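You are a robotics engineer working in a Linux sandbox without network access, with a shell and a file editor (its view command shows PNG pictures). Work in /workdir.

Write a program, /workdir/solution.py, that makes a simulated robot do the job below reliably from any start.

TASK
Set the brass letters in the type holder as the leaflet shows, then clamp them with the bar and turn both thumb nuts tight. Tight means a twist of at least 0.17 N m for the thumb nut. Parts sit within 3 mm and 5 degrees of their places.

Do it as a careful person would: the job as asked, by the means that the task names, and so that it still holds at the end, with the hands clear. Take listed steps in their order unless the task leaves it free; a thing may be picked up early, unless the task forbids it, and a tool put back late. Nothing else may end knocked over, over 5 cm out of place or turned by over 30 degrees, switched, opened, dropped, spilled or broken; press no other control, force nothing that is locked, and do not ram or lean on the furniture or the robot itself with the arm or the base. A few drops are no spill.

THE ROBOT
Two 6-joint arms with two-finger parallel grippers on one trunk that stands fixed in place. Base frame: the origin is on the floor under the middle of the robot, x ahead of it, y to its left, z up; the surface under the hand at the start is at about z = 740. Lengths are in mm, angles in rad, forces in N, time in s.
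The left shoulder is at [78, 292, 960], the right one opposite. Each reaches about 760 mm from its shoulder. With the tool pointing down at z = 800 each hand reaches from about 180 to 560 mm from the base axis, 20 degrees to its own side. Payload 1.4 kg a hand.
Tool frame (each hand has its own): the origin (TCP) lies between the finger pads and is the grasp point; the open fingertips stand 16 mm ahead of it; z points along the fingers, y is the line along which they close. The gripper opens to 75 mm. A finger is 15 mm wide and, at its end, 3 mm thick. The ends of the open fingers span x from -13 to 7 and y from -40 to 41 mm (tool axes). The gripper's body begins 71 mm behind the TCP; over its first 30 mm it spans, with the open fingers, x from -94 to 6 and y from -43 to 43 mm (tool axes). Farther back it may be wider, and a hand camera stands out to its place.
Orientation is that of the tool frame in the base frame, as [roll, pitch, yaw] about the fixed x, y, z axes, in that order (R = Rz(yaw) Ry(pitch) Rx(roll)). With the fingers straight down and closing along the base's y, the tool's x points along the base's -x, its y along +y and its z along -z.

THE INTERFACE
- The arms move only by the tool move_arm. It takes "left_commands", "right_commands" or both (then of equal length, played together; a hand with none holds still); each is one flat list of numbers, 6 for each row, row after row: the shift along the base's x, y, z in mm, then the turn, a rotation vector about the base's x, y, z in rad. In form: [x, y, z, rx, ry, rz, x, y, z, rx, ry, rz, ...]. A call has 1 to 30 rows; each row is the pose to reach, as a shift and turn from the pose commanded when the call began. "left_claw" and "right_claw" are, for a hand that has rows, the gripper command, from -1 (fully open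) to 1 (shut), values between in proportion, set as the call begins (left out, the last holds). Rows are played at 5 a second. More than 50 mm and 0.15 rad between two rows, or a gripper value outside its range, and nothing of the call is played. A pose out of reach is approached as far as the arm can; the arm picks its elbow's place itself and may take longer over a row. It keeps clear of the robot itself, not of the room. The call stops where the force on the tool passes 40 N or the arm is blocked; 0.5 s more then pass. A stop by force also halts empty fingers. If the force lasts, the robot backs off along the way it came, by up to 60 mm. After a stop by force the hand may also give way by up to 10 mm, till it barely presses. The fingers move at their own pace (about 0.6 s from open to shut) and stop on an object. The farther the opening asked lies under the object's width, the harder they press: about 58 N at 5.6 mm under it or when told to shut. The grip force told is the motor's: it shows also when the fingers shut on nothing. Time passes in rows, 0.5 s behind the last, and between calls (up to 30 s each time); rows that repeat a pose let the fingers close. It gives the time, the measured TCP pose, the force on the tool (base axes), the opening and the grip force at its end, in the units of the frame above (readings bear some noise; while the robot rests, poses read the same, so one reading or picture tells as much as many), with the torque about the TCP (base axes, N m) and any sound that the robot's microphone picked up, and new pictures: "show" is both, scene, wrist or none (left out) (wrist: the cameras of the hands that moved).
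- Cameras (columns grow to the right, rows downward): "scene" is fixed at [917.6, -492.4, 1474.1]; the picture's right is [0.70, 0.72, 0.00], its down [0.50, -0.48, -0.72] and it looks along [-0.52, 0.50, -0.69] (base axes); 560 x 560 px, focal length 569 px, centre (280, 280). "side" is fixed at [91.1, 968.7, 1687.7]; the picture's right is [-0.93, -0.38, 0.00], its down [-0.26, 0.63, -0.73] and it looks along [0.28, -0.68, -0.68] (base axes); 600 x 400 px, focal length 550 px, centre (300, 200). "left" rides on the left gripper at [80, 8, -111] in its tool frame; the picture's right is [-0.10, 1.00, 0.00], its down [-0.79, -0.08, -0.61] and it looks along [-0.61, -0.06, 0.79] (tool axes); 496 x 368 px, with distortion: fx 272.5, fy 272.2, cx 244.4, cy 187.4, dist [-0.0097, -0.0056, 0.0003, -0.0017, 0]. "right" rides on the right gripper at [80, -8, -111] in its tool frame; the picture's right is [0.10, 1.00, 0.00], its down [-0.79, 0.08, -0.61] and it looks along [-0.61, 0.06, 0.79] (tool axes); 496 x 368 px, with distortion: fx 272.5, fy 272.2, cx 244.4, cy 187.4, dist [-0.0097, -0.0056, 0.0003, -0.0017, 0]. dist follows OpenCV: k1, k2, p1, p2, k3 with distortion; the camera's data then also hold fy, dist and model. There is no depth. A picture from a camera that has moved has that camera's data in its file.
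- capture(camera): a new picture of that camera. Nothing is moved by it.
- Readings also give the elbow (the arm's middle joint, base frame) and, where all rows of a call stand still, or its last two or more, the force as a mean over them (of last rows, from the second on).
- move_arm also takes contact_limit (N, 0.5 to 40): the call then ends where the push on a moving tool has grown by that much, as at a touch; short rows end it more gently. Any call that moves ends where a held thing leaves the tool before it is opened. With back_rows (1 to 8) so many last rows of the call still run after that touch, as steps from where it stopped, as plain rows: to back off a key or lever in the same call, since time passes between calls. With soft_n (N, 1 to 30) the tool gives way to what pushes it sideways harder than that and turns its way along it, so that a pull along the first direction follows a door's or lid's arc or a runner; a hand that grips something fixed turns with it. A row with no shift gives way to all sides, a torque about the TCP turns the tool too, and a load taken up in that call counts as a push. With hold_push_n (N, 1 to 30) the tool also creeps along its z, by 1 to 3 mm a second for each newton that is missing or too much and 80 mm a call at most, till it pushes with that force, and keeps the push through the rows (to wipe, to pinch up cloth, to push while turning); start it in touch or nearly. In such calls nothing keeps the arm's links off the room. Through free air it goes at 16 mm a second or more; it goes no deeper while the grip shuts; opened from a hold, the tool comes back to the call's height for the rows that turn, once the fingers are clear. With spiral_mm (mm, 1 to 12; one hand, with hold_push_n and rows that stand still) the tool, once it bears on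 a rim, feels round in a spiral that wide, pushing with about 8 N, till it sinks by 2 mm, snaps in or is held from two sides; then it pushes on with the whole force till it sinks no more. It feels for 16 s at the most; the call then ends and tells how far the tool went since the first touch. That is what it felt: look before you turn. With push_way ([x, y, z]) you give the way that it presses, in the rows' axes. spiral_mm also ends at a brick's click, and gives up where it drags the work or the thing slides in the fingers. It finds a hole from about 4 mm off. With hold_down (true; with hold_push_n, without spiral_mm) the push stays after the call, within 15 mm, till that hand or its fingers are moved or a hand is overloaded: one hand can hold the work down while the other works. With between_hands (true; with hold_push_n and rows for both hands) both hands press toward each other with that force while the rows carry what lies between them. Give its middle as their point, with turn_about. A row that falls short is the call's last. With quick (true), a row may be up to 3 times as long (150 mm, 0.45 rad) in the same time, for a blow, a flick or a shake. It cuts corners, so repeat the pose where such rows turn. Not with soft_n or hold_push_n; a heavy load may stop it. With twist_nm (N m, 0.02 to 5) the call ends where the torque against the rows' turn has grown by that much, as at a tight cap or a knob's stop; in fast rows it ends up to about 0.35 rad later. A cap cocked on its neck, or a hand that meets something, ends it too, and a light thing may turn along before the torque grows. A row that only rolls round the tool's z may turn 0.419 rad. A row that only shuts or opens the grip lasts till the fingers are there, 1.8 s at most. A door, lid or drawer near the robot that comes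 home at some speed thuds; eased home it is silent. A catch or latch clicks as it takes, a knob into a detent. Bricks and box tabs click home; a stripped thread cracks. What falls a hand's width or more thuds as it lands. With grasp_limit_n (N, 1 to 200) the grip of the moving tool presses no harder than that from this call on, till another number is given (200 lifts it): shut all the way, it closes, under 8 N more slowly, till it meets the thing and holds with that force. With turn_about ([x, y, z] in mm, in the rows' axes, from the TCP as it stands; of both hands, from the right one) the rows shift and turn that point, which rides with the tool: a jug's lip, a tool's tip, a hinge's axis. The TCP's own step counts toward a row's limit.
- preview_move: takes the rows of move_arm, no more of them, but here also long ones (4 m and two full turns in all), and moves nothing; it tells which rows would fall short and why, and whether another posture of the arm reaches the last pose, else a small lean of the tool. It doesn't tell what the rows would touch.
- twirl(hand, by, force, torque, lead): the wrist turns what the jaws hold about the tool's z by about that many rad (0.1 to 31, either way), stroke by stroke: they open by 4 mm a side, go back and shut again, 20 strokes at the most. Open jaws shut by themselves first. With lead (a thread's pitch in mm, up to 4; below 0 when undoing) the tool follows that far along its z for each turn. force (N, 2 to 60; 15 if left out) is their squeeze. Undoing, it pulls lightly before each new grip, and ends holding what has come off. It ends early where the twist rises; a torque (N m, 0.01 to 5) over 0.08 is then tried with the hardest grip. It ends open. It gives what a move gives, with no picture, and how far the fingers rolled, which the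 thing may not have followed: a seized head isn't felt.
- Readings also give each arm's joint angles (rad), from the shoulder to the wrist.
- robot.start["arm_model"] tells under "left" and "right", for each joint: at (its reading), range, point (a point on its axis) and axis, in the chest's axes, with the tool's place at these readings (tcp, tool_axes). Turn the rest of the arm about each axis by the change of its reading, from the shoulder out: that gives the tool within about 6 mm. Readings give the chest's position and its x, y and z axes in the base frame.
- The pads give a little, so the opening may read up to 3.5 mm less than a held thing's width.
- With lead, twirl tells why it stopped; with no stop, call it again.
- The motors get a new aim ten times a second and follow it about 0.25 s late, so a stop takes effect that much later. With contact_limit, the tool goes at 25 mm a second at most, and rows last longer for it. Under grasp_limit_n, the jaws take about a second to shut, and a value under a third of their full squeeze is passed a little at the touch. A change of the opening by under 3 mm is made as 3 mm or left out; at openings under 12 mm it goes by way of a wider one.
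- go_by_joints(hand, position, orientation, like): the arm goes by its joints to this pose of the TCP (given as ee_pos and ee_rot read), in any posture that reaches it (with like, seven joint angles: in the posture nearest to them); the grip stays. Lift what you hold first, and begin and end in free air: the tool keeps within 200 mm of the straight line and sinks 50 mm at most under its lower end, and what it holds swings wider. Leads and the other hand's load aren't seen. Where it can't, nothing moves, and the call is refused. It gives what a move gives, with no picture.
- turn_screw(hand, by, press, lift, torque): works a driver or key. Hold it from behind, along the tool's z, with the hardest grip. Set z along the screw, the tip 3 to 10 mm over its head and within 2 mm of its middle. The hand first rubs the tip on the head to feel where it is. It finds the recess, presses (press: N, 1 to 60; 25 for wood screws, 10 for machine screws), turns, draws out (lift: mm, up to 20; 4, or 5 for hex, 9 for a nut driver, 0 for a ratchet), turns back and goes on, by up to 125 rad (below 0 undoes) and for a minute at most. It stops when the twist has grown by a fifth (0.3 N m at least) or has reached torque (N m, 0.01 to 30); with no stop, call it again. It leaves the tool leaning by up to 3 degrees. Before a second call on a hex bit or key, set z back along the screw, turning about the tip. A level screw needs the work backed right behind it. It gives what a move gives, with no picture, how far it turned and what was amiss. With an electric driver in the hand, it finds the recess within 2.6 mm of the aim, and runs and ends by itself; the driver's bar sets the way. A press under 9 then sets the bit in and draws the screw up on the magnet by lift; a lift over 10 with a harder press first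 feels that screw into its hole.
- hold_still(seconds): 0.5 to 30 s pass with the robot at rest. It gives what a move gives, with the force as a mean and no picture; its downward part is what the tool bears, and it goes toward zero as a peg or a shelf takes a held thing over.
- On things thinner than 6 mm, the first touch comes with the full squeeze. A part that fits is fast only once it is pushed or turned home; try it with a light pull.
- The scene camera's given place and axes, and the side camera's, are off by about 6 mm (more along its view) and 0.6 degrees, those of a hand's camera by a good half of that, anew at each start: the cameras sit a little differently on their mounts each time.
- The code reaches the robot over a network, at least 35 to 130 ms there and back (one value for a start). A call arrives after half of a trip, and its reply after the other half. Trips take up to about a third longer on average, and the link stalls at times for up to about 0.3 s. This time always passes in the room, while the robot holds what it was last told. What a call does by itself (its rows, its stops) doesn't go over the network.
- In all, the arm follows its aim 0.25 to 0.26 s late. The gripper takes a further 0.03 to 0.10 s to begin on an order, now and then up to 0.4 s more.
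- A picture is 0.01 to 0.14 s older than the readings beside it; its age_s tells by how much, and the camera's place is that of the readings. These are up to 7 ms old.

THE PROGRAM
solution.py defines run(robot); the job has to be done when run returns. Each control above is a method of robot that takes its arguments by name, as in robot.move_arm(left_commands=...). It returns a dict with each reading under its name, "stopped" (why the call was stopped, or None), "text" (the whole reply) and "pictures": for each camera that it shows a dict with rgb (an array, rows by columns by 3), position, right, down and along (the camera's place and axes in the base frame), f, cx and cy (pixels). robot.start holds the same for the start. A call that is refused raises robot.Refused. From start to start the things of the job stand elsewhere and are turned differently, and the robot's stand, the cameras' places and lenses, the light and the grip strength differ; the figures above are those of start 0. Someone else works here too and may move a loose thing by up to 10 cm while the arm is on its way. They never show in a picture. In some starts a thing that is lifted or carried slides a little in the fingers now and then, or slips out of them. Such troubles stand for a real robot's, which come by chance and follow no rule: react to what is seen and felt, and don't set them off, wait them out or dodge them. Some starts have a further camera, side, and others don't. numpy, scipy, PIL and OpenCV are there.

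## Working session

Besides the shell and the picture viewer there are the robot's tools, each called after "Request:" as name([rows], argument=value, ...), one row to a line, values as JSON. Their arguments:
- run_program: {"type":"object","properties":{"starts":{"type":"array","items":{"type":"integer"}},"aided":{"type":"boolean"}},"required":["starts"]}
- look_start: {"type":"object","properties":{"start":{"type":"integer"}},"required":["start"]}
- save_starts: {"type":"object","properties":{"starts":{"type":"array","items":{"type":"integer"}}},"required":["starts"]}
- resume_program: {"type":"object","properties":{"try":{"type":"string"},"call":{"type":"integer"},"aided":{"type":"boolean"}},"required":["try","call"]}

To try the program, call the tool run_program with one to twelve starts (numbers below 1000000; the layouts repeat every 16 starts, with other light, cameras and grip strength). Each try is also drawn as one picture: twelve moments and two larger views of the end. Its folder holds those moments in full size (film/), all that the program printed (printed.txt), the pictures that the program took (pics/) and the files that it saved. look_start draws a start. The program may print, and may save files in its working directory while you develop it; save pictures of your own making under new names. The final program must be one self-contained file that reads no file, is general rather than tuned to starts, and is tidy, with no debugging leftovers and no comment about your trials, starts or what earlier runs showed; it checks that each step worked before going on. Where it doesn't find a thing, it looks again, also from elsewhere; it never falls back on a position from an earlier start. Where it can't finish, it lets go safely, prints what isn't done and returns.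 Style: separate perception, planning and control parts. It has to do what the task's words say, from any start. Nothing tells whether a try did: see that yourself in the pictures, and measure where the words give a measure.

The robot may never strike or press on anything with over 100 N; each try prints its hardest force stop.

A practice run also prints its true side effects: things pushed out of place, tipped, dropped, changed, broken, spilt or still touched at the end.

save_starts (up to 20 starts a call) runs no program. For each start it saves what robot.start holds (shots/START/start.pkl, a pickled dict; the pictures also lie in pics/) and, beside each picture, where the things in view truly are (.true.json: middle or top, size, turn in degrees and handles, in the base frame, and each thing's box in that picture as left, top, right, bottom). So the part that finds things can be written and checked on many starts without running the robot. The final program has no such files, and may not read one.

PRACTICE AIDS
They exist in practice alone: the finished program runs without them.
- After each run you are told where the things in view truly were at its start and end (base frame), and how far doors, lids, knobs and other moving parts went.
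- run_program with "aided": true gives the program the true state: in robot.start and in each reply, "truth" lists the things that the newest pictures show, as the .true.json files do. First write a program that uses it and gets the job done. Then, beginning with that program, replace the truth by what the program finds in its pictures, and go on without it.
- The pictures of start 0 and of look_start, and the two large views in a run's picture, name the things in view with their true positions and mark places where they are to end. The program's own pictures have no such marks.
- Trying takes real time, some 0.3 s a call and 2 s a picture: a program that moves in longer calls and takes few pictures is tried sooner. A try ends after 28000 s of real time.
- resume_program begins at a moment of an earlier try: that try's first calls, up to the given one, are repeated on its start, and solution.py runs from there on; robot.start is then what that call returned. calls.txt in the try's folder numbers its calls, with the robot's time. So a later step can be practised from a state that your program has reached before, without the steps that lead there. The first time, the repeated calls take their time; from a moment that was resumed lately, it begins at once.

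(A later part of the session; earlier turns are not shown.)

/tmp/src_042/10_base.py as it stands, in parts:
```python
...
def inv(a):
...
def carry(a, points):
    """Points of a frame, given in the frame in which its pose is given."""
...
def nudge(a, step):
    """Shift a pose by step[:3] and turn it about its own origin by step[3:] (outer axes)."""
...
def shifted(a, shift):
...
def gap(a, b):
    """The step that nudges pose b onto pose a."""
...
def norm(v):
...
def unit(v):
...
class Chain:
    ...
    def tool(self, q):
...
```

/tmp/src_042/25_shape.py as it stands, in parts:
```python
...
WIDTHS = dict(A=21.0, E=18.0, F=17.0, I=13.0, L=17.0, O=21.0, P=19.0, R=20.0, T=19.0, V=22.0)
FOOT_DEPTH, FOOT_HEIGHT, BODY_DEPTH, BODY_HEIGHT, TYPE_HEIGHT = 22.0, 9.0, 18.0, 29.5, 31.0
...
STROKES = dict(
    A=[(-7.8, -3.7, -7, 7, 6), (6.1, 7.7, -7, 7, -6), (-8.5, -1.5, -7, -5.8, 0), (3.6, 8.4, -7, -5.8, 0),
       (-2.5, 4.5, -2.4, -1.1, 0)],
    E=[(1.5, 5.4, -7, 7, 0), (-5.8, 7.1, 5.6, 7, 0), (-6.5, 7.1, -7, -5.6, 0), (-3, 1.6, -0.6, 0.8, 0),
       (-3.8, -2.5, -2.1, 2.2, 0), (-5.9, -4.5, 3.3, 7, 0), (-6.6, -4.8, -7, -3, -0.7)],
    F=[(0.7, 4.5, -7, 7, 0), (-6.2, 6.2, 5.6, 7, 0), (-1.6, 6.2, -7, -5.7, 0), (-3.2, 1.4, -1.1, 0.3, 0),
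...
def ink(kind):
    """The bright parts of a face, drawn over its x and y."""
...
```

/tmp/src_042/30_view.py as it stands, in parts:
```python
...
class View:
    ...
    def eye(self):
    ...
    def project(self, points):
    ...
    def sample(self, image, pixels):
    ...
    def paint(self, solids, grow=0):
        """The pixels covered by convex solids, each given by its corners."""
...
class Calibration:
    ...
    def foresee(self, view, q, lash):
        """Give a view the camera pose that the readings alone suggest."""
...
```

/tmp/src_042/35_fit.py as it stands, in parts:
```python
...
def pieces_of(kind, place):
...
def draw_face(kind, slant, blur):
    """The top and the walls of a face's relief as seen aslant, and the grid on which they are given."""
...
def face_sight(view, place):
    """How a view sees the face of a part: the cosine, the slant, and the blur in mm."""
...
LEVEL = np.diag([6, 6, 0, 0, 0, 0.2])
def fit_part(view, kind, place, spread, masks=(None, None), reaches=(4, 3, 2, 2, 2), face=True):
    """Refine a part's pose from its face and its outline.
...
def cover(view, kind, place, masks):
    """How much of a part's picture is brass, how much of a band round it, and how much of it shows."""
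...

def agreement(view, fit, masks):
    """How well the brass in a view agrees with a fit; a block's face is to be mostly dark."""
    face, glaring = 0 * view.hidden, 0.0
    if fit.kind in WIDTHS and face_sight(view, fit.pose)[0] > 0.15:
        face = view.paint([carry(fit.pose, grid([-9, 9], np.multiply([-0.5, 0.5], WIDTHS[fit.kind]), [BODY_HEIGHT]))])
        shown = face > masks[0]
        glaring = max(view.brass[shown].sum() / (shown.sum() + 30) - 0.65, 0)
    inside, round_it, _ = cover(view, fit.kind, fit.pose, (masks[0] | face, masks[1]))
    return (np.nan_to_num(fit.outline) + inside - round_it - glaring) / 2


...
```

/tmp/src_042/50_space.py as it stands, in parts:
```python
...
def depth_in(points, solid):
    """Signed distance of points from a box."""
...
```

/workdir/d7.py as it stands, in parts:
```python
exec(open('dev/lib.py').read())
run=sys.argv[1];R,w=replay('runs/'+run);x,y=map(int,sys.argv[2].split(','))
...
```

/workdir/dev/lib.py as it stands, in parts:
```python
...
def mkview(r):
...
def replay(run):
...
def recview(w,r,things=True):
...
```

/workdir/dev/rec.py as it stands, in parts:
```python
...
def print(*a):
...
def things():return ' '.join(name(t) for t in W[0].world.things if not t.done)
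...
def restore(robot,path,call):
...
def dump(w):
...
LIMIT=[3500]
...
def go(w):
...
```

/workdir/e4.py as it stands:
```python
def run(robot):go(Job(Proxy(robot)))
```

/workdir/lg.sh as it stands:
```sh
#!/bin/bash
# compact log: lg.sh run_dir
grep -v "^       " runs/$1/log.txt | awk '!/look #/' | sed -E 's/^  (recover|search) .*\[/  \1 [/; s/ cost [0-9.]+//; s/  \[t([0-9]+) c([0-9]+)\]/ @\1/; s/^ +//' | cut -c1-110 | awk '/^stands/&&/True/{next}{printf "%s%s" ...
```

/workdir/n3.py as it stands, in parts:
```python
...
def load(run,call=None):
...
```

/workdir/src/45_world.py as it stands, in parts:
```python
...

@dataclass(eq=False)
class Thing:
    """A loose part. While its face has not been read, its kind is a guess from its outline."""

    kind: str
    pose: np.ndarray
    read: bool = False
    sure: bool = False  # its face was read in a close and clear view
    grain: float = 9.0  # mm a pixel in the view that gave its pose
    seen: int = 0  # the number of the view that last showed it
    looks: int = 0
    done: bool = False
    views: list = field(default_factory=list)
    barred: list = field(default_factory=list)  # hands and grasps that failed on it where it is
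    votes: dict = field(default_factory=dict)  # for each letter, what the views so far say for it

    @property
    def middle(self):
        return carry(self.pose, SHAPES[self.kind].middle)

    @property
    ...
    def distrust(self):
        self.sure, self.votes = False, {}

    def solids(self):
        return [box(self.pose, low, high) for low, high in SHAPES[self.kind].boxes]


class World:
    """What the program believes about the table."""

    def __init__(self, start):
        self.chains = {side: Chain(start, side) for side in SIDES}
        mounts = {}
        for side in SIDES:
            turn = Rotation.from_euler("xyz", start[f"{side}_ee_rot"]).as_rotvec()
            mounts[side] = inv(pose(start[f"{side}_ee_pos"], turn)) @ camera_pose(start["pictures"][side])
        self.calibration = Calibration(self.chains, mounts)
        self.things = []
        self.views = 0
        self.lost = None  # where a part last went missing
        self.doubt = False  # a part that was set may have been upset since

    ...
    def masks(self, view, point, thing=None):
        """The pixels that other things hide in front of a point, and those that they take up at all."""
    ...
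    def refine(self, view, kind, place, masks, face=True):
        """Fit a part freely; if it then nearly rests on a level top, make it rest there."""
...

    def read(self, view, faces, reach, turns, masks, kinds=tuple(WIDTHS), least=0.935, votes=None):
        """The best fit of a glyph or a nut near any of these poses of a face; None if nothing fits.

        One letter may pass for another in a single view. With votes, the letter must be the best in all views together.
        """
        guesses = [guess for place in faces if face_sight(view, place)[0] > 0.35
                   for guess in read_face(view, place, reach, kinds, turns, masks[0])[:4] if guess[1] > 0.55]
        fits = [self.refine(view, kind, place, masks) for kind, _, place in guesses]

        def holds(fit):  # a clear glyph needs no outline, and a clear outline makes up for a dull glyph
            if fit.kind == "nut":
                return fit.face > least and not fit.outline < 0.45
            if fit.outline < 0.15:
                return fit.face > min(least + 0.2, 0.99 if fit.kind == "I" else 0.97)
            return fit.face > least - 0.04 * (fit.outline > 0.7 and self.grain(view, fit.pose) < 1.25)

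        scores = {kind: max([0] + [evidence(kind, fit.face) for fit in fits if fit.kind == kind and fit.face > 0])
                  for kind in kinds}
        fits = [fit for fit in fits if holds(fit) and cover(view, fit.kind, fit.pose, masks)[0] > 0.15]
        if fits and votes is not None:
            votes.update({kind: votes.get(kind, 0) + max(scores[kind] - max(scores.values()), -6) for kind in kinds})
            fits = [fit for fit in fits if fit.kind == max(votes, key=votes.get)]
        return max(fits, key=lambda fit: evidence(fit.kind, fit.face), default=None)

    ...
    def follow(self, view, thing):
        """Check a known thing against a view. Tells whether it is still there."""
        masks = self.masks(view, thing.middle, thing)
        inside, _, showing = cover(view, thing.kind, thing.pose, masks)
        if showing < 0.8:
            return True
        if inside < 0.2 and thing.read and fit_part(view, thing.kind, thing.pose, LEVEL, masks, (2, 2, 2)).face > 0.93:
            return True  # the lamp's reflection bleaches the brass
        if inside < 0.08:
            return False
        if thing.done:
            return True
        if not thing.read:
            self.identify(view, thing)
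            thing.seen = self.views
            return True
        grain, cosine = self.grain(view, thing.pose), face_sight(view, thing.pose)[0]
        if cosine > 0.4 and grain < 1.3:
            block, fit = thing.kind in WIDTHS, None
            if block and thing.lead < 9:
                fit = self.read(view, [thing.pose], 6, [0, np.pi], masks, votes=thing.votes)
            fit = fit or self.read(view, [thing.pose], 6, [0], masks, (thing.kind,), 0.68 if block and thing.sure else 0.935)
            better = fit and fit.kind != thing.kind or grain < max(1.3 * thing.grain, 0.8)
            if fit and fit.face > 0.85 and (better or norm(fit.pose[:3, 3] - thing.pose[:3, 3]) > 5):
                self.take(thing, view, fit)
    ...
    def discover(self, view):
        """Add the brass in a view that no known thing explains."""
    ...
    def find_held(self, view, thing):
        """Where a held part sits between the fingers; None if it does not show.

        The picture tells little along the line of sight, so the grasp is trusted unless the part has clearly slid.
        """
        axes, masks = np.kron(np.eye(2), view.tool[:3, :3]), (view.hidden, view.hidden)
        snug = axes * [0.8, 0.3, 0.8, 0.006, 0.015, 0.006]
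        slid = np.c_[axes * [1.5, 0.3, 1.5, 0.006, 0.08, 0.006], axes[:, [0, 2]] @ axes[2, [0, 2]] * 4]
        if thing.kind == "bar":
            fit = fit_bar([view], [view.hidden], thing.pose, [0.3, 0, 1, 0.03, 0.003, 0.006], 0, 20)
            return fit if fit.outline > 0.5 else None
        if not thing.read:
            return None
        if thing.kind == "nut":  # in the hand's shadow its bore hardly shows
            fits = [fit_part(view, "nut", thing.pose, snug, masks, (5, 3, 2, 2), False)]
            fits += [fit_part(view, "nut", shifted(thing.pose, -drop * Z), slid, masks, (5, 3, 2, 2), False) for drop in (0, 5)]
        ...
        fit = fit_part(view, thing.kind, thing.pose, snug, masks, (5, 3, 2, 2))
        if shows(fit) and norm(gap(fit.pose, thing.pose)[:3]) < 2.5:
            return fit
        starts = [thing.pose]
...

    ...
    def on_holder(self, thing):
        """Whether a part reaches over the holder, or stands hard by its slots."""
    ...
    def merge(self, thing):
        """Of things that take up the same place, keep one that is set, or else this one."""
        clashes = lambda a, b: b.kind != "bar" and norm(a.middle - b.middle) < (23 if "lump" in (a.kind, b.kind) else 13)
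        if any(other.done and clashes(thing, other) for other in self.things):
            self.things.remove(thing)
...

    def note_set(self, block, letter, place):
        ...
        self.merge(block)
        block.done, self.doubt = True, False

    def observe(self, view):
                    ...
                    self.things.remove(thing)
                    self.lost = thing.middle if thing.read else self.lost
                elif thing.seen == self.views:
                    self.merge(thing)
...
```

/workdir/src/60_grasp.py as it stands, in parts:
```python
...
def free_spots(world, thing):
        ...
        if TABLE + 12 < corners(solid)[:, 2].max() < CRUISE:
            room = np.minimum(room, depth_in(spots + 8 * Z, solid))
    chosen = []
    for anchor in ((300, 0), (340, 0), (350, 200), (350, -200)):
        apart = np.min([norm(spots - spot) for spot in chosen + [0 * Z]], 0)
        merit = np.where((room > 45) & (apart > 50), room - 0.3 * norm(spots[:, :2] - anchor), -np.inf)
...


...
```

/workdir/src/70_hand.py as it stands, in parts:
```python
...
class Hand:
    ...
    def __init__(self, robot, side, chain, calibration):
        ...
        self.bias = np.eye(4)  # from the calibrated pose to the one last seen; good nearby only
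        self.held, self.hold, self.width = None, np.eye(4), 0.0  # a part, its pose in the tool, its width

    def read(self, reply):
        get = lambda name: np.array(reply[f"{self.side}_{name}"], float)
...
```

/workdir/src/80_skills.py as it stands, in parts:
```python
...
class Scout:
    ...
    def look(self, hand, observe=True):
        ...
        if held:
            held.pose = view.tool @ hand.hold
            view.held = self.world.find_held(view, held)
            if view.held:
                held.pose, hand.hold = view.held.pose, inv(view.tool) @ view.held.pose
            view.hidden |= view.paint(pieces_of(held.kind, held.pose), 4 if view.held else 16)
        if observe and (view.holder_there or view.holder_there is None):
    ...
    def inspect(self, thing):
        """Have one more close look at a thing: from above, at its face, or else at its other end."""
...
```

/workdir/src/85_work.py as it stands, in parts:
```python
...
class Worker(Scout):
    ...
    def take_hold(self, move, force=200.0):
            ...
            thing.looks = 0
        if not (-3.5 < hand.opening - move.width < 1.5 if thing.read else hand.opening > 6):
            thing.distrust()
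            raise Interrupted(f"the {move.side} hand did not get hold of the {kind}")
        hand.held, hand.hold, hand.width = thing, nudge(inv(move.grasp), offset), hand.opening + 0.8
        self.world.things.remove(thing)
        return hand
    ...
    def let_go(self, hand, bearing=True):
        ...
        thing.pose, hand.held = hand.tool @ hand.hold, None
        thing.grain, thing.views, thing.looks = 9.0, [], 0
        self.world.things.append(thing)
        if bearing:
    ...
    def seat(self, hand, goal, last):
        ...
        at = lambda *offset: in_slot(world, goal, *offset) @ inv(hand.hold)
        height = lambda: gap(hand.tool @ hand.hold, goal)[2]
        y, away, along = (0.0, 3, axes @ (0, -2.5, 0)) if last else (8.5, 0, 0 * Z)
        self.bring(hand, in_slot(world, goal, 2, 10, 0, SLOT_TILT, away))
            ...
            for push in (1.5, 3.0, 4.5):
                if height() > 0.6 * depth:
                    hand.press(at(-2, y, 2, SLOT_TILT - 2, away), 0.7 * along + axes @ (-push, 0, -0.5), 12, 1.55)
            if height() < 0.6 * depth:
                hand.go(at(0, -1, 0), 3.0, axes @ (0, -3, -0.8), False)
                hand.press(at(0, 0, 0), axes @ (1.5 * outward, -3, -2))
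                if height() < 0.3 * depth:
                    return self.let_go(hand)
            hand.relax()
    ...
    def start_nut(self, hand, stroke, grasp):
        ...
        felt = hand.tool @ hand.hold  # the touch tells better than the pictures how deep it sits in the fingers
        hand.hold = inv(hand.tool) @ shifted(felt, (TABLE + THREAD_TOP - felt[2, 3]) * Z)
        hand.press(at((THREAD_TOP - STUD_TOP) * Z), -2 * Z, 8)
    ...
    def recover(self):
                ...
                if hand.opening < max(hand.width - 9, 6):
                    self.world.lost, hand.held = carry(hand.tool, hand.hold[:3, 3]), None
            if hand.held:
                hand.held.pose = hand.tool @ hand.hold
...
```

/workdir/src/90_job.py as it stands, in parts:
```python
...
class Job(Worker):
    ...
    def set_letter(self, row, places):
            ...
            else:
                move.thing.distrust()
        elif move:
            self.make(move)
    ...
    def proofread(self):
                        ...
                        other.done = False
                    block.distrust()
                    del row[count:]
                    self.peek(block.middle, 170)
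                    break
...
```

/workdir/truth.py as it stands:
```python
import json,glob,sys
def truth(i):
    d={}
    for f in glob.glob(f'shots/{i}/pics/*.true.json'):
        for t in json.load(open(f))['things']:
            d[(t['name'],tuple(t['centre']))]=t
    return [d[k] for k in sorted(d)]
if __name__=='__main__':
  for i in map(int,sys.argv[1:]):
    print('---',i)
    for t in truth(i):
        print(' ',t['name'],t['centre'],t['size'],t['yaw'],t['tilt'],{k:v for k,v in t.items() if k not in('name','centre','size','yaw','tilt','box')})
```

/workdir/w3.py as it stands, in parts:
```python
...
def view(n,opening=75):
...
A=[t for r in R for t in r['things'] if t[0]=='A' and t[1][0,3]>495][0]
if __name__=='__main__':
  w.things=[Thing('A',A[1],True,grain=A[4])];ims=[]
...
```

View /tmp/a.png

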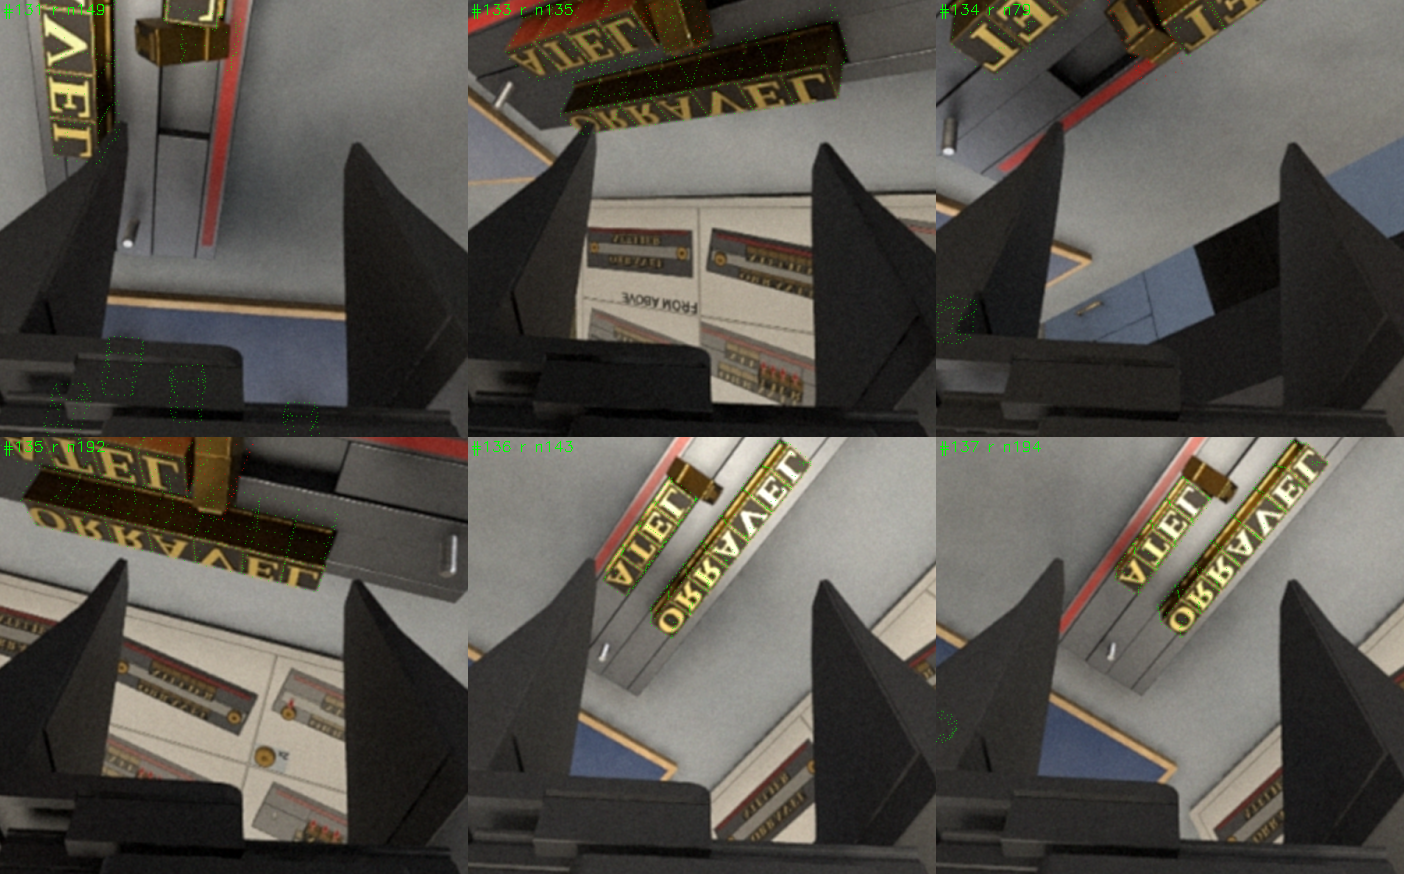

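```bash
cd /workdir && sed -n 1,60p src/25_shape.py; cat > d8.py <<'E'
exec(open('dev/lib.py').read())
from multiprocessing import Pool
def one(path):
    cv2.setNumThreads(1)
    R,w=replay(path);out=[];last=None
    for n,r in enumerate(R):
        first=r['held'] and not last;last=r['held']
        if not first or r['held'][0] not in WIDTHS or 'tool' not in r:continue
        k,hold=r['held'];v=mkview(r);w.calibration.foresee(v,r['q'],r['lash']);v.camera,v.tool=r['camera'],r['tool']
        p=v.tool@hold
        if face_sight(v,p)[0]<.4:continue
        axes=np.kron(np.eye(2),v.tool[:3,:3]);f=fit_part(v,k,p,axes*[5,1,5,.006,.03,.006],(v.hidden,v.hidden),(5,3,2,2,2))
        if not f.face>.9:continue
        pts=draw_face(k,*face_sight(v,f.pose)[1:])[2]
        out.append((k,gap(f.pose,p)[:3]@unit(p[:3,3]+25*p[:3,2]-v.eye),np.percentile(v.sample(v.shine,v.project(carry(f.pose,pts))),90),face_sight(v,p)[0],path[5:],n))
    return out
if __name__=='__main__':
    O=sum(Pool(4).map(one,sorted(glob.glob('runs/04[67]_start*'))),[])
    for k in WIDTHS:
        a=np.array([o[1:4] for o in O if o[0]==k])
        if len(a):print(k,len(a),'depth',np.percentile(a[:,0],[0,10,50,90,100]),'dim',a[a[:,1]<380,0].mean().round(1),'bright',a[a[:,1]>=380,0].mean().round(1))
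    for o in O:
        if o[0]=='I':print('%.1f %.0f %.2f %s %d'%o[1:],end=' | ')
E
nproc; python d8.py 2>&1 | tail -20
```

```text
# A block's frame lies under the middle of its foot; x points to the glyph's top, z to its face.
WIDTHS = dict(A=21.0, E=18.0, F=17.0, I=13.0, L=17.0, O=21.0, P=19.0, R=20.0, T=19.0, V=22.0)
FOOT_DEPTH, FOOT_HEIGHT, BODY_DEPTH, BODY_HEIGHT, TYPE_HEIGHT = 22.0, 9.0, 18.0, 29.5, 31.0
NUT_RADIUS, NUT_HEIGHT, NUT_BORE = 12.0, 10.0, 3.1
WEIGHTS = dict(nut=0.4, bar=3.3)
BAR_HALF, BAR_HEIGHT, BAR_BORE = (10.5, 130.0), 8.0, 3.8

# The glyphs as they stand on the blocks, mirrored: strokes (left, right, bottom, top, slant) ...
STROKES = dict(
    A=[(-7.8, -3.7, -7, 7, 6), (6.1, 7.7, -7, 7, -6), (-8.5, -1.5, -7, -5.8, 0), (3.6, 8.4, -7, -5.8, 0),
       (-2.5, 4.5, -2.4, -1.1, 0)],
    E=[(1.5, 5.4, -7, 7, 0), (-5.8, 7.1, 5.6, 7, 0), (-6.5, 7.1, -7, -5.6, 0), (-3, 1.6, -0.6, 0.8, 0),
       (-3.8, -2.5, -2.1, 2.2, 0), (-5.9, -4.5, 3.3, 7, 0), (-6.6, -4.8, -7, -3, -0.7)],
    F=[(0.7, 4.5, -7, 7, 0), (-6.2, 6.2, 5.6, 7, 0), (-1.6, 6.2, -7, -5.7, 0), (-3.2, 1.4, -1.1, 0.3, 0),
       (-4.3, -2.8, -2.7, 1.9, 0), (-6.2, -4.7, 3.3, 7, 0)],
    I=[(-2.3, 2.3, -7, 7, 0), (-4.7, 4.7, 5.8, 7, 0), (-4.7, 4.7, -7, -5.8, 0)],
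    L=[(1.4, 5, -7, 7, 0), (-0.6, 6.6, 5.8, 7, 0), (-6, 6.6, -7, -5.6, 0), (-5.7, -4.1, -7, -2.9, -0.9)],
    O=[],
    P=[(1.3, 5.6, -7, 7, 0), (-0.6, 7.4, 5.7, 7, 0), (-1.3, 7.4, -7, -5.7, 0), (-0.6, 2.9, -1.4, 0, 0)],
    R=[(2.6, 6.4, -7, 7, 0), (0, 8, 5.6, 7, 0), (0.9, 8, -7, -5.8, 0), (-7.3, -3.2, -7, -0.7, 4.7),
       (-8, -4, -7, -5.8, 0), (0, 3, -1.2, 0.2, 0)],
    T=[(-2, 2, -7, 7, 0), (-7.8, 7.8, 5.6, 7, 0), (-4.4, 4.4, -7, -5.8, 0), (-7.8, -6.2, 3, 7, 0), (6.2, 7.8, 3, 7, 0)],
    V=[(-0.9, 1.1, -7, 7, -7), (-1.5, 2.9, -3.8, 7, 5.4), (-0.9, 1.3, -7, -3.8, 1.6), (-8.9, -3.9, 5.8, 7, 0),
       (1.9, 8.9, 5.8, 7, 0)])
# ... and bowls (middle, outer radii, inner radii, right end).
BOWLS = dict(O=((0, 0), (8.9, 7), (4.6, 5.8), 9), P=((-0.6, 2.8), (6.9, 4.2), (2.3, 2.9), 0),
             R=((0.3, 2.8), (5.9, 4.2), (2, 2.7), 0.6))


GRAIN, SHEET = 0.25, 56  # faces are drawn with cells this size, this many to each side
CELL = 3 * GRAIN  # and are compared with pictures on a grid this fine


@lru_cache(maxsize=None)
def ink(kind):
    """The bright parts of a face, drawn over its x and y."""
    fine = (np.arange(5 * (2 * SHEET + 1)) - 5 * SHEET - 2) * GRAIN / 5
    v, u = np.meshgrid(fine, -fine, indexing="ij")
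    bright = np.hypot(u, v) > NUT_BORE if kind == "nut" else np.zeros(u.shape, bool)
    for left, right, bottom, top, slant in STROKES.get(kind, ()):
        across = u - slant * (v - bottom) / (top - bottom)
        bright |= (across > left) & (across < right) & (v > bottom) & (v < top)
    if kind in BOWLS:
        middle, outer, inner, end = BOWLS[kind]
        offset = np.dstack([u, v]) - middle
        bright |= (norm(offset / outer) < 1) & (norm(offset / inner) > 1) & (u < end)
    return cv2.resize(bright.astype(np.float32), (2 * SHEET + 1,) * 2, interpolation=cv2.INTER_AREA)


class Shape:
    """A prism: a counter-clockwise profile in a frame's x-y plane, drawn out along its z."""

    def __init__(self, profile, frame, low, high, boxes, convex=False):
        self.boxes = [(np.array(a, float), np.array(b, float)) for a, b in boxes]
        ring = np.c_[profile, np.zeros(len(profile))]
        ahead, before = np.roll(ring, -1, 0), np.roll(ring, 1, 0)
        rows = []
        for point, following, previous in zip(ring, ahead, before):
            normal, last = np.cross(unit(following - point), Z), np.cross(unit(point - previous), Z)
            edges = [(point + z * Z, following + z * Z, normal, s * Z) for z, s in ((low, -1), (high, 1))]
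2
/workdir/d8.py:21: RuntimeWarning: Mean of empty slice.
  if len(a):print(k,len(a),'depth',np.percentile(a[:,0],[0,10,50,90,100]),'dim',a[a[:,1]<380,0].mean().round(1),'bright',a[a[:,1]>=380,0].mean().round(1))
numpy/_core/_methods.py:144: RuntimeWarning: invalid value encountered in scalar divide
  ret = ret.dtype.type(ret / rcount)
A 37 depth [-1.55 -1.04  0.24  1.9   3.08] dim 0.4 bright nan
E 48 depth [-3.38 -1.62 -0.15  1.27  1.89] dim -0.2 bright 0.3
I 31 depth [-2.42 -2.2   0.42  7.59  9.13] dim 1.6 bright 4.6
L 48 depth [-2.84 -1.42  0.33  1.83  4.02] dim 0.3 bright nan
O 15 depth [-2.   -1.53 -0.11  1.14  1.58] dim -0.1 bright nan
R 56 depth [-1.66 -0.66  0.4   1.82  4.59] dim 0.5 bright 0.1
T 22 depth [-2.68 -1.8  -0.06  1.37  2.93] dim 0.0 bright nan
V 21 depth [-3.05 -1.84 -0.88  2.4   4.47] dim 0.0 bright nan
-2.1 54 0.69 046_start1021 257 | -2.3 210 0.57 046_start47 130 | -2.4 253 0.55 046_start48 118 | -1.8 414 0.97 046_start49 99 | 6.1 170 0.85 046_start49 102 | -0.1 165 0.56 046_start50 107 | 7.6 329 0.94 046_start51 91 | -0.5 171 0.75 046_start51 103 | -2.2 285 0.96 046_start52 38 | 6.3 263 0.88 046_start54 138 | 0.4 218 0.41 046_start54 141 | -2.4 292 0.55 046_start55 104 | 0.3 325 0.95 046_start57 106 | 0.3 75 0.55 046_start57 109 | 8.2 290 0.93 047_start58 98 | 9.1 301 0.93 047_start58 122 | 8.3 383 0.92 047_start59 86 | 7.3 383 0.92 047_start59 97 | 2.8 360 0.98 047_start60 93 | 2.0 342 0.93 047_start60 96 | -0.7 68 0.70 047_start61 123 | 1.0 366 0.99 047_start63 142 | -0.9 176 0.52 047_start63 145 | -1.6 199 0.55 047_start64 138 | -0.1 354 0.98 047_start65 106 | 6.4 203 0.85 047_start65 109 | -0.9 151 0.57 047_start66 131 | 3.0 323 0.94 047_start67 91 | 2.1 264 0.75 047_start67 94 | 2.2 332 0.96 047_start68 112 | 4.5 134 0.41 047_start69 91 | 
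```

```bash
cd /workdir && cat > d9.py <<'E'
exec(open('dev/lib.py').read())
import os
if not os.path.exists('/tmp/iv.pkl'):
    V=[]
    for path in sorted(glob.glob('runs/04[67]_start*')):
        R,w=replay(path);last=None
        for n,r in enumerate(R):
            first=r['held'] and not last;last=r['held']
            if 'tool' not in r:continue
            if first and r['held'][0]=='I':P=[r['tool']@r['held'][1]];tag='held'
            elif n%3==0 and not r['held']:P=[p for k,p,rd,dn,g in r['things'] if k=='I' and rd and g<1 and p[2,2]>.99 and not dn and norm(p[:3,3]-r['camera'][:3,3])<260];tag='free'
            else:continue
            if not P:continue
            v=mkview(r);w.calibration.foresee(v,r['q'],r['lash']);v.camera,v.tool=r['camera'],r['tool'];p=P[0]
            if face_sight(v,p)[0]<.6:continue
            if tag=='free' and not fit_part(v,'I',p,LEVEL,(v.hidden,v.hidden),(2,2,2)).face>.95:continue
            V.append((tag,r,v.hidden,p))
    pickle.dump(V,open('/tmp/iv.pkl','wb'))
V=pickle.load(open('/tmp/iv.pkl','rb'));W=[]
for tag,r,h,p in V:
    v=mkview(r);v.hidden,v.camera,v.tool=h,r['camera'],r['tool'];W.append((tag,v,p))
print(len(W))
for stem,serif,thick in ((2.3,4.7,5.8),(2.1,4.7,5.8),(2.0,4.7,5.8),(1.9,4.7,5.8),(2.0,4.4,5.8),(2.1,4.5,5.9)):
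    STROKES['I']=[(-stem,stem,-7,7,0),(-serif,serif,thick,7,0),(-serif,serif,-7,-thick,0)];ink.cache_clear();draw_face.cache_clear()
    for which in ('held','free'):
        O=[]
        for tag,v,p in W:
            if tag!=which:continue
            axes=np.kron(np.eye(2),v.tool[:3,:3]);m=(v.hidden,v.hidden)
            f=fit_part(v,'I',p,axes*[5,1,5,.006,.03,.006] if tag=='held' else np.diag([5,5,5,.006,.006,.1]),m,(5,3,2,2,2))
            g=fit_part(v,'I',p,axes*[.8,.3,.8,.006,.015,.006] if tag=='held' else LEVEL,m,(5,3,2,2))
            if f.face>.9:O.append((gap(f.pose,p)[:3]@unit(p[:3,3]+25*p[:3,2]-v.eye),g.face))
        O=np.array(O);print(stem,serif,thick,which,len(O),'depth',np.percentile(O[:,0],[0,10,50,90,100]),'face %.4f %.4f'%(np.median(O[:,1]),np.percentile(O[:,1],10)))
E
python d9.py 2>&1 | tail -20
```

```text
40
2.3 4.7 5.8 held 21 depth [-2.2  -1.81  2.2   8.24  9.13] face 0.9886 0.9264
2.3 4.7 5.8 free 19 depth [-0.36 -0.12  0.92  2.99  5.6 ] face 0.9880 0.9697
2.1 4.7 5.8 held 21 depth [-5.54 -3.1  -0.08  4.62  5.12] face 0.9789 0.9277
2.1 4.7 5.8 free 19 depth [-1.87 -1.34  0.33  2.75  5.83] face 0.9835 0.9663
2.0 4.7 5.8 held 21 depth [-9.99 -4.93 -1.65  3.41  4.71] face 0.9669 0.9232
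2.0 4.7 5.8 free 19 depth [-2.41 -1.83  0.17  2.37  5.12] face 0.9794 0.9620
1.9 4.7 5.8 held 20 depth [-12.5   -8.14  -2.27   2.16   3.79] face 0.9548 0.9114
1.9 4.7 5.8 free 19 depth [-2.88 -2.06  0.11  2.03  4.21] face 0.9729 0.9543
2.0 4.4 5.8 held 21 depth [-10.48  -6.22  -2.2    3.23   4.67] face 0.9707 0.9280
2.0 4.4 5.8 free 19 depth [-2.72 -1.94  0.57  2.46  5.06] face 0.9808 0.9649
2.1 4.5 5.9 held 21 depth [-5.62 -2.69  0.17  4.96  5.59] face 0.9806 0.9323
2.1 4.5 5.9 free 19 depth [-1.41 -1.1   0.92  3.25  6.25] face 0.9851 0.9686
```

```bash
cd /workdir && cat > /tmp/p.py <<'E'
from dev.ed import *
import inspect;print(inspect.getsource(sub))
E
PYTHONPATH=. python /tmp/p.py; cat > d10.py <<'E'
exec(open('dev/lib.py').read())
from multiprocessing import Pool
def one(path):
    cv2.setNumThreads(1)
    R,w=replay(path);out=[]
    def ident(v,t):
        d=[(norm(t.middle-o.middle),o.kind) for o in w.things if o.done and o.kind!='bar']
        if d and min(d)[0]<23:out.append((path[5:],n,min(d)[1],round(min(d)[0]),t.middle.round(),r['n'],bool(r['held']),any(o.kind=='bar' and w.on_holder(o) for o in w.things)))
        w.things.remove(t)
    w.identify=ident;w.merge=lambda t:None
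    for n,r in enumerate(R):
        if 'tool' not in r or not any(t[3] for t in r['things']) or r['n']<20:continue
        v=recview(w,r)
        if any(o.kind=='bar' and w.on_holder(o) for o in w.things) or r['held'] and r['held'][0]=='bar':continue
        w.discover(v)
    return out
if __name__=='__main__':
    for o in sum(Pool(2).map(one,sorted(glob.glob('runs/04[67]_start*'))),[]):print(*o)
E
time python d10.py 2>&1 | awk '{c[$1]++; if(c[$1]<5)print} END{for(k in c)print k,c[k]}' | tail -50
```

```text
def sub(p,a,b,n=1):
    p='/workdir/'+p;s=open(p).read()
    if s.count(a)<1 or (n and s.count(a)!=n):print('FAILED sub',p,repr(a[:70]),s.count(a));return
    open(p,'w').write(s.replace(a,b))

047_start58 102 L 22 [422. -93. 769.] 181 False False
047_start58 136 L 20 [416. -92. 769.] 143 False False
047_start58 137 L 20 [417. -92. 769.] 194 False False
047_start58 138 L 18 [412. -93. 769.] 142 False False
047_start58 22
real	0m29.944s
user	0m55.913s
sys	0m0.981s
```

```bash
cd /workdir && sed -i "/if any(o.kind=='bar' and w.on_holder(o) for o in w.things) or r/d; s/ or r\['n'\]<20//" d10.py && time python d10.py 2>&1 | awk '{c[$1]++; if(c[$1]<4)print} END{for(k in c)print k,c[k]}' | tail -50; cat > d11.py <<'E'
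exec(open('dev/lib.py').read())
R,w=replay('runs/047_start62')
for n in (46,48,51,61):
    v=recview(w,R[n]);t=min(w.things,key=lambda t:norm(t.middle[:2]-(335,100)));m=w.masks(v,t.middle,t)
    body=v.paint(pieces_of(t.kind,t.pose));band=(cv2.dilate(body,np.ones((15,15),np.uint8))>body)&(m[1]==0);g=v.rgb[...,1]
    print(n,t.kind,cover(v,t.kind,t.pose,m),np.percentile(g[body>0],[50,85,95]),np.percentile(g[band],[50,90]),cv2.imdecode(R[n]['png'],1)[tuple(v.project(t.middle).round().astype(int)[::-1])])
E
python d11.py
```

```text
047_start58 102 L 22 [422. -93. 769.] 181 False False
047_start58 136 L 20 [416. -92. 769.] 143 False False
047_start58 137 L 20 [417. -92. 769.] 194 False False
047_start58 22
46 V (np.float64(0.06395607940421617), np.float64(0.08386488964683131), np.float64(1.0)) [228.51 229.99 230.61] [126.01 150.83] [214 231 241]
48 lump (np.float64(0.02990023020645983), np.float64(0.0), np.float64(1.0)) [134.48 227.14 227.93] [135.8  148.96] [211 228 239]
51 lump (np.float64(0.018053335225413917), np.float64(0.0), np.float64(1.0)) [134.12 244.76 245.85] [137.42 144.23] [227 246 254]
61 lump (np.float64(0.020690287469386615), np.float64(0.0), np.float64(1.0)) [130.05 237.01 237.89] [132.72 139.25] [220 239 248]
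real	0m34.494s
user	1m4.776s
sys	0m1.077s
```

```bash
cd /workdir && cat > /tmp/p.py <<'E'
from dev.ed import *
# bleached tops
sub('src/35_fit.py','''def agreement(view, fit, masks):''','''def bleached(view, kind, place, masks):
    """Whether a part's picture holds a patch far brighter than what is round it, as where a face mirrors the lamp."""
    body, green = view.paint(pieces_of(kind, place)), view.rgb[..., 1]
    band = (cv2.dilate(body, np.ones((15, 15), np.uint8)) > body) & (masks[1] == 0)
    return band.any() and np.mean(green[body > 0] > max(1.25 * np.median(green[band]), 170)) > 0.12


def agreement(view, fit, masks):''')
sub('src/45_world.py','''        if inside < 0.08:
            return False
''','''        if inside < 0.3 and not thing.read and bleached(view, thing.kind, thing.pose, masks):
            return True
        if inside < 0.08:
            return False
''')
# a set letter's face is not another part's
sub('src/45_world.py','''        fits = [self.refine(view, kind, place, masks) for kind, _, place in guesses]

''','''        fits = [self.refine(view, kind, place, masks) for kind, _, place in guesses]
        fits = [fit for fit in fits if not self.is_set(fit)]

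''')
sub('src/45_world.py','''    def read(self, view, faces,''','''    def is_set(self, fit):
        """Whether a fit has come to rest on the face of a letter that stands in its place."""
        face = lambda place: carry(place, TYPE_HEIGHT * Z)
        return any(thing.done and thing.kind in WIDTHS and norm(face(thing.pose) - face(fit.pose)) < 7 for thing in self.things)

    def read(self, view, faces,''')
sub('src/45_world.py','''        clashes = lambda a, b: b.kind != "bar" and norm(a.middle - b.middle) < (23 if "lump" in (a.kind, b.kind) else 13)
''','''        clashes = lambda a, b: b.kind != "bar" and norm(a.middle - b.middle) < (23 if (a.kind, b.kind) == ("lump", "nut") else 13)
''')
# places where parts went missing
sub('src/45_world.py','''    looks: int = 0
''','''    looks: int = 0
    handled: bool = False  # it has been between the fingers, so it is no trick of the light
''')
sub('src/45_world.py','''        self.lost = None  # where a part last went missing
''','''        self.lost = None  # where to look first for a part that went missing
        self.missed = []  # the last places where parts did, and where they may yet be
''')
sub('src/45_world.py','''                    self.lost = thing.middle if thing.read else self.lost
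''','''                    if thing.read or thing.handled:
                        self.note_loss(thing.middle)
''')
sub('src/45_world.py','''        block.done, self.doubt = True, False
''','''        block.done, self.doubt, self.missed = True, False, []

    def note_loss(self, point):
        self.lost, self.missed = point, [point, *self.missed[:1]]
''')
sub('src/85_work.py','''                    self.world.lost, hand.held = carry(hand.tool, hand.hold[:3, 3]), None
''','''                    self.world.note_loss(carry(hand.tool, hand.hold[:3, 3]))
                    hand.held = None
''')
sub('src/85_work.py','''        thing.grain, thing.views, thing.looks = 9.0, [], 0
''','''        thing.grain, thing.views, thing.looks, thing.handled = 9.0, [], 0, True
''')
sub('src/60_grasp.py','''            room = np.minimum(room, depth_in(spots + 8 * Z, solid))
''','''            room = np.minimum(room, depth_in(spots + 8 * Z, solid))
    for point in world.missed:
        room = np.minimum(room, norm((spots - point)[:, :2]) - 10)
''')
# the hold's estimate does not drift
sub('src/70_hand.py','''  # a part, its pose in the tool, its width
''','''  # a part, its pose in the tool, its width
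        self.taken = np.eye(4)  # its pose in the tool when it was taken, or when it had last slid
''')
sub('src/80_skills.py','''            held.pose = view.tool @ hand.hold
            view.held = self.world.find_held(view, held)
            if view.held:
                held.pose, hand.hold = view.held.pose, inv(view.tool) @ view.held.pose
''','''            held.pose = view.tool @ hand.taken
            view.held = self.world.find_held(view, held)
            if view.held:
                hand.hold = inv(view.tool) @ view.held.pose
                if held.kind not in WIDTHS or norm(gap(hand.hold, hand.taken)[:3]) > SLIDE:
                    hand.taken = hand.hold  # not otherwise, for what a glyph seems to tell of its distance would add up
            held.pose = view.tool @ hand.hold
''')
sub('src/45_world.py','norm(gap(fit.pose, thing.pose)[:3]) < 2.5:','norm(gap(fit.pose, thing.pose)[:3]) < SLIDE:')
sub('src/45_world.py','''

@dataclass(eq=False)
class Thing:''','''
SLIDE = 2.5  # a held part that seems this far from where it was taken has slid in the fingers


@dataclass(eq=False)
class Thing:''')
sub('src/85_work.py','''        hand.held, hand.hold, hand.width = thing, nudge(inv(move.grasp), offset), hand.opening + 0.8
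''','''        hand.held, hand.width = thing, hand.opening + 0.8
        hand.hold = hand.taken = nudge(inv(move.grasp), offset)
''')
sub('src/85_work.py','''        hand.hold = inv(hand.tool) @ shifted(felt,''','''        hand.hold = hand.taken = inv(hand.tool) @ shifted(felt,''')
sub('src/85_work.py','''        height = lambda: gap(hand.tool @ hand.hold, goal)[2]
''','''        lack = lambda: gap(hand.tool @ hand.hold, goal)[:3] @ axes
''')
sub('src/85_work.py','if height() > 0.6 * depth','if lack()[2] > 0.6 * depth')
sub('src/85_work.py','if height() < 0.6 * depth','if lack()[2] < 0.6 * depth')
sub('src/85_work.py','''if height() < 0.3 * depth:
''','''if lack()[2] < 0.3 * depth and abs(lack()[0]) < 6.5:  # farther across, it would ride on a rail
''')
E
PYTHONPATH=. python /tmp/p.py; grep -n "\.hold\b *=\|\.hold, \|hand.hold =" src/*.py | grep "=" | head; python d7.py 047_start58 414,-94 131,133,134,135,136,137,138,139;python d7.py 047_start62 335,100 46,47,48,51,61; ./build.sh dev/rec.py e4.py; awk 'length>130' src/*.py | wc -l; awk '{print length}' src/*.py | sort -n | tail -3
```

```text
src/70_hand.py:25:        self.held, self.hold, self.width = None, np.eye(4), 0.0  # a part, its pose in the tool, its width
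src/70_hand.py:49:        points = carry(self.hold, SHAPES[self.held.kind].points[::5])
src/80_skills.py:74:                hand.hold = inv(view.tool) @ view.held.pose
src/85_work.py:42:        hand.hold = hand.taken = nudge(inv(move.grasp), offset)
src/85_work.py:56:        thing.pose, hand.held = hand.tool @ hand.hold, None
src/85_work.py:93:        lack = lambda: gap(hand.tool @ hand.hold, goal)[:3] @ axes
src/85_work.py:131:        tip, groping = carry(at(0 * Z) @ hand.hold, hole), Groping()
src/85_work.py:132:        shift = lambda: carry(hand.tool @ hand.hold, hole) - tip
src/85_work.py:206:        hand.hold = hand.taken = inv(hand.tool) @ shifted(felt, (TABLE + THREAD_TOP - felt[2, 3]) * Z)
src/85_work.py:264:                targets = plan_aside(self.world, hand.side, hand.held, hand.hold, hand.width)
# 131 L=(410,-110,763) I(403,-95,763)
   -> L=(410,-110,763) I(403,-95,763) nut?(416,-95,768 t90)
# 133 L=(410,-110,763) I(403,-95,763) nut?(416,-95,768 t90)
     not there I(403,-95,763)
   -> L=(410,-110,763) L?(414,-94,766 t96)
# 134 L=(410,-110,763) L?(414,-94,766 t96)
   -> L=(410,-110,763) L?(414,-94,766 t96)
# 135 L=(410,-110,763) L?(414,-94,766 t96)
   -> L=(410,-110,763) nut?(407,-91,768 t90)
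# 136 L=(410,-110,763)
   -> L=(410,-110,763) lump?(416,-92,769)
# 137 L=(410,-110,763)
   -> L=(410,-110,763) lump?(417,-92,769)
# 138 L=(410,-110,763)
   -> L=(410,-110,763) lump?(412,-93,769)
# 139 L=(410,-110,763)
   -> L=(410,-110,763)
# 46 V?(335,100,755)
   -> V?(335,100,755)
# 47 
   -> lump?(335,97,753)
# 48 lump?(335,97,753)
   -> lump?(335,97,753)
# 51 lump?(339,103,753)
   -> lump?(339,103,753)
# 61 lump?(339,102,753)
   -> lump?(339,102,753)
built; undefined: set()
1
129
130
133
```

```bash
cd /workdir; python -c "
import pickle;print([k for k in pickle.load(open('runs/047_start58/rec.pkl','rb'))['states'] if 640<k<720])" ; cat > e5.py <<'E'
def run(robot):
    LIMIT[0]=1650;w=restore(robot,'047_start58',686);VERBOSE[0]=True;w.world.doubt=True
    print(things());go(w)
E
./build.sh dev/rec.py e5.py
```

```text
[641, 647, 686, 694, 697, 700, 704, 708, 712, 715, 718]
built; undefined: set()
```

Request:
resume_program(try="047_start58", call=686)

```text
start 58: the program ran to its end; ended at 1704 s after 316 calls; force stops 0; side effects: none; picture: runs/048_start58/film.png
truly, at the start (base frame, mm): type holder middle [430.0, -105.0, 758.0], turned -90.0 degrees; letter o block middle [530.0, 291.0, 763.0], turned 7.0 degrees; letter r block middle [476.0, 177.0, 763.0], turned 99.0 degrees; letter r block middle [497.0, -320.0, 763.0], turned -90.0 degrees; letter a block middle [485.0, 282.0, 763.0], turned -156.0 degrees; letter v block middle [302.0, -320.0, 763.0], turned -90.0 degrees; letter e block middle [527.0, 143.0, 763.0], turned 3.0 degrees; letter l block middle [231.0, 107.0, 755.0], turned 83.0 degrees; letter a block middle [242.0, 190.0, 755.0], turned 59.0 degrees; letter t block middle [367.0, -320.0, 763.0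], turned -90.0 degrees; letter e block middle [493.0, 229.0, 763.0], turned -84.0 degrees; letter l block middle [228.0, 149.0, 755.0], turned 104.0 degrees; letter i block middle [279.0, 334.0, 746.0], turned 12.0 degrees; letter e block middle [393.0, 146.0, 763.0], turned 104.0 degrees; letter r block middle [487.0, -544.0, 755.0], turned -127.0 degrees; clamp bar middle [400.0, -470.0, 760.0], turned 0.0 degrees
truly, at the end (base frame, mm): type holder middle [430.0, -105.0, 758.0], turned -90.0 degrees; letter o block middle [451.0, -165.0, 763.0], turned -90.0 degrees; letter r block middle [409.0, -53.0, 763.0], turned -90.0 degrees; letter r block middle [451.0, -144.0, 763.0], turned -90.0 degrees; letter a block middle [451.0, -104.0, 763.0], turned -90.0 degrees; letter v block middle [451.0, -83.0, 763.0], turned -90.0 degrees; letter e block middle [409.0, -120.0, 763.0], turned -90.0 degrees; letter l block middle [451.0, -45.0, 763.0], turned -90.0 degrees; letter a block middle [409.0, -159.0, 763.0], turned -90.0 degrees; letter t block middle [409.0, -139.0, 763.0], turned -90.0 degrees; letter e block middle [451.0, -63.0, 763.0], turned -90.0 degrees; letter l block middle [409.0, -103.0, 763.0], turned -90.0 degrees; letter i block middle [409.0, -88.0, 763.0], turned 90.0 degrees; letter e block middle [409.0, -72.0, 763.0], turned -90.0 degrees; letter r block middle [451.0, -124.0, 763.0], turned -90.0 degrees; clamp bar middle [430.0, -106.0, 763.0], turned 90.0 degrees
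DEV LIMIT
END t1704 call 1002 mishaps 9 rows ['ORRAVEL', 'ATELIER'] F!(443,111,763) P!(313,177,763) nut!(294,-378,753) nut!(353,-367,753) ba
```

```bash
cd /workdir && ./lg.sh 048_start58 | head -40 | cut -c1-420
```

```text
E!(400,138,763) F(443,110,763) R!(483,168,763) P!(313,177,763) bar(388,-479,759) nut!(294,-378,753) nut!(353,-
proofread  @1148
stands O False nan [0. 0.] 0.0
stands O False nan [0. 0.] 0.0
stands L False nan [0. 0.] 0.0
survey done t1153 [ 430.1 -113.7   -0.   410.7  176.1   -0.   391.3 -402.8   -0. ]
E!(400,138,763) F(443,110,763) R!(483,168,763) P!(313,177,763) bar(388,-479,759) nut!(294,-378,753) nut!(353,-
pick I(403,-95,763) right w18 last @1153; close_in [ 3.  -0.7  7.8] x3 [3.9 0.5 6.7]
shut to 0.0
Trying again: the right hand did not get hold of the I.; recover [t1172 c705]; pick I(403,-95,763) right w18 last @1180; close_in [-2.2 -1.   7.5] x3 [ 4.8 -0.1  5.7]
shut to 0.0
Trying again: the right hand did not get hold of the I.; recover [t1198 c721]; break_free right [399.7 -86.8 788.9] @1199
pick I(403,-95,763) right w18 last @1210; close_in [-0.7 -0.9  8.7] x3 [ 5.3 -0.1  6.6]
shut to 0.0
Trying again: the right hand did not get hold of the I.; recover [t1227 c738]; break_free right [396.6 -85.5 786.3] @1228
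pick I(403,-95,763) left w18 last @1239; Trying again: something is in the way at the I.; recover [t1253 c749]; break_free left [404.2 -86.3 828.2] @1255
make_room nut(417,-93,768 t90) @1266
pick I(403,-95,763) left w13 last @1266; close_in [ 1.6 -0.6  8.7] x3 [ 0.4 -2.5  6.6]
shut to 0.0
Trying again: the left hand did not get hold of the I.; recover [t1287 c765]; break_free left [ 386.  -101.   783.4] @1288
make_room nut(417,-93,768 t90) @1296
pick I(403,-95,763) right w13 last @1296; shut to 0.0
Trying again: the right hand did not get hold of the I.; recover [t1322 c783]; break_free right [384.7 -95.2 775.9] @1323
make_room nut(417,-93,768 t90) @1331
inspect nut(417,-93,768 t90) @1331; make_room nut(419,-94,768 t90) @1343
inspect nut(419,-94,768 t90) @1343; make_room nut(419,-94,768 t90) @1357
pick lump?(419,-94,769) right w38 last @1357; close_in [-0.8 -0.2  3.9] x3 [-0.4 -0.1  3.3]
shut to 12.3
put [295.   0. 740.] tilt 0 @1382
inspect I?(301,7,750 t96) @1393; inspect I?(300,8,750 t96) @1400; inspect I?(301,7,750 t96) @1407; pick I?(301,8,750 t96) left w13  @1414; shut to 11.8
put [394.3 223.8 750.8] tilt 15 @1442
pick I!(396,222,763) left w18 last @1460; seat I @1472
pick E!(401,138,763) left w18  @1494; put [295.  -0. 740.] tilt 0 @1508
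pick E!(296,2,755) right w18 last @1522; close_in [ 0.3 -0.6 -3. ] x1 [-0.1 -0.9 -0.9]
seat E @1554
pick R!(484,167,763) left w18 last @1580; seat R @1600
proofread  @1633
stands R False 0.38 [ 5.6 -1.3] -2.2
stands R False 0.37 [ 5.5 -1.3] -2.1
bar end #46 [ 501.6 -481.   755.1]
```

```bash
cd /workdir && cat > /tmp/p.py <<'E'
from dev.ed import *
sub('src/45_world.py','''        self.sure, self.votes = False, {}

''','''        self.sure, self.votes = False, {}

    def query(self):
        """Have it told anew what this is and how it lies. The bar is looked over before each move anyway."""
        self.read, self.looks = self.kind == "bar", 0
        self.distrust()

''')
sub('src/85_work.py','''        if not thing.read:
            thing.looks = 0
        if not (-3.5 < hand.opening - move.width < 1.5 if thing.read else hand.opening > 6):
            thing.distrust()
''','''        if not (-3.5 < hand.opening - move.width < 1.5 if thing.read else hand.opening > 6):
            thing.query()
''')
sub('src/90_job.py','''                move.thing.distrust()
''','''                move.thing.query()
''')
sub('src/90_job.py','''                    block.distrust()
                    del row[count:]
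''','''                    block.query()
                    del row[count:]
''')
E
PYTHONPATH=. python /tmp/p.py; grep -n "looks" src/*.py | cut -c1-150
```

```text
src/45_world.py:18:    looks: int = 0
src/45_world.py:47:        self.read, self.looks = self.kind == "bar", 0
src/45_world.py:358:            return False  # the spine with a stud looks much like the bar with a hole
src/45_world.py:468:        block.kind, block.pose, block.looks = letter, place, 0
src/70_hand.py:7:    """A step did not go as meant; the job looks at things anew."""
src/80_skills.py:7:    """Moves the hands about the table, one at a time, and looks at things with them."""
src/80_skills.py:107:        thing.looks += 1
src/80_skills.py:110:            normal = carry(spin(Z, 2.1 * thing.looks), -X) * (thing.looks > 1)
src/80_skills.py:112:            normal = 1.5 * carry(spin(Z, 0.4 * (-1) ** thing.looks), normal)
src/80_skills.py:113:        elif thing.looks % 2 == 0:
src/80_skills.py:139:                    if thing in world.things and not thing.read and thing.looks < 3:
src/85_work.py:55:        thing.grain, thing.views, thing.looks, thing.handled = 9.0, [], 0, True
src/90_job.py:29:        if not thing.read and thing.looks < 3:
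src/90_job.py:42:            if not other.read and other.looks < 3:
src/90_job.py:47:        if thing.looks < 2 or thing.kind in ("bar", "lump"):
src/90_job.py:51:        thing.read, thing.looks = False, 3
src/90_job.py:59:                thing.looks = 0
src/90_job.py:71:        things = sorted(self.world.things, key=lambda thing: thing.looks)
src/90_job.py:75:        unsure = [block for block in blocks if (block.lead < 9 or self.world.surplus(block)) and block.looks < 2]
src/90_job.py:77:        if unread and unread[0].looks < 3:
src/90_job.py:96:        if move and move.thing.lead < 3.5 and move.thing.looks < 2:
src/90_job.py:109:            self.clear(max(strays, key=lambda thing: thing.middle[1] + 3 * thing.middle[2] - 8 * thing.looks))
```

```bash
cd /workdir && ./build.sh dev/rec.py e4.py
```

```text
built; undefined: set()
```

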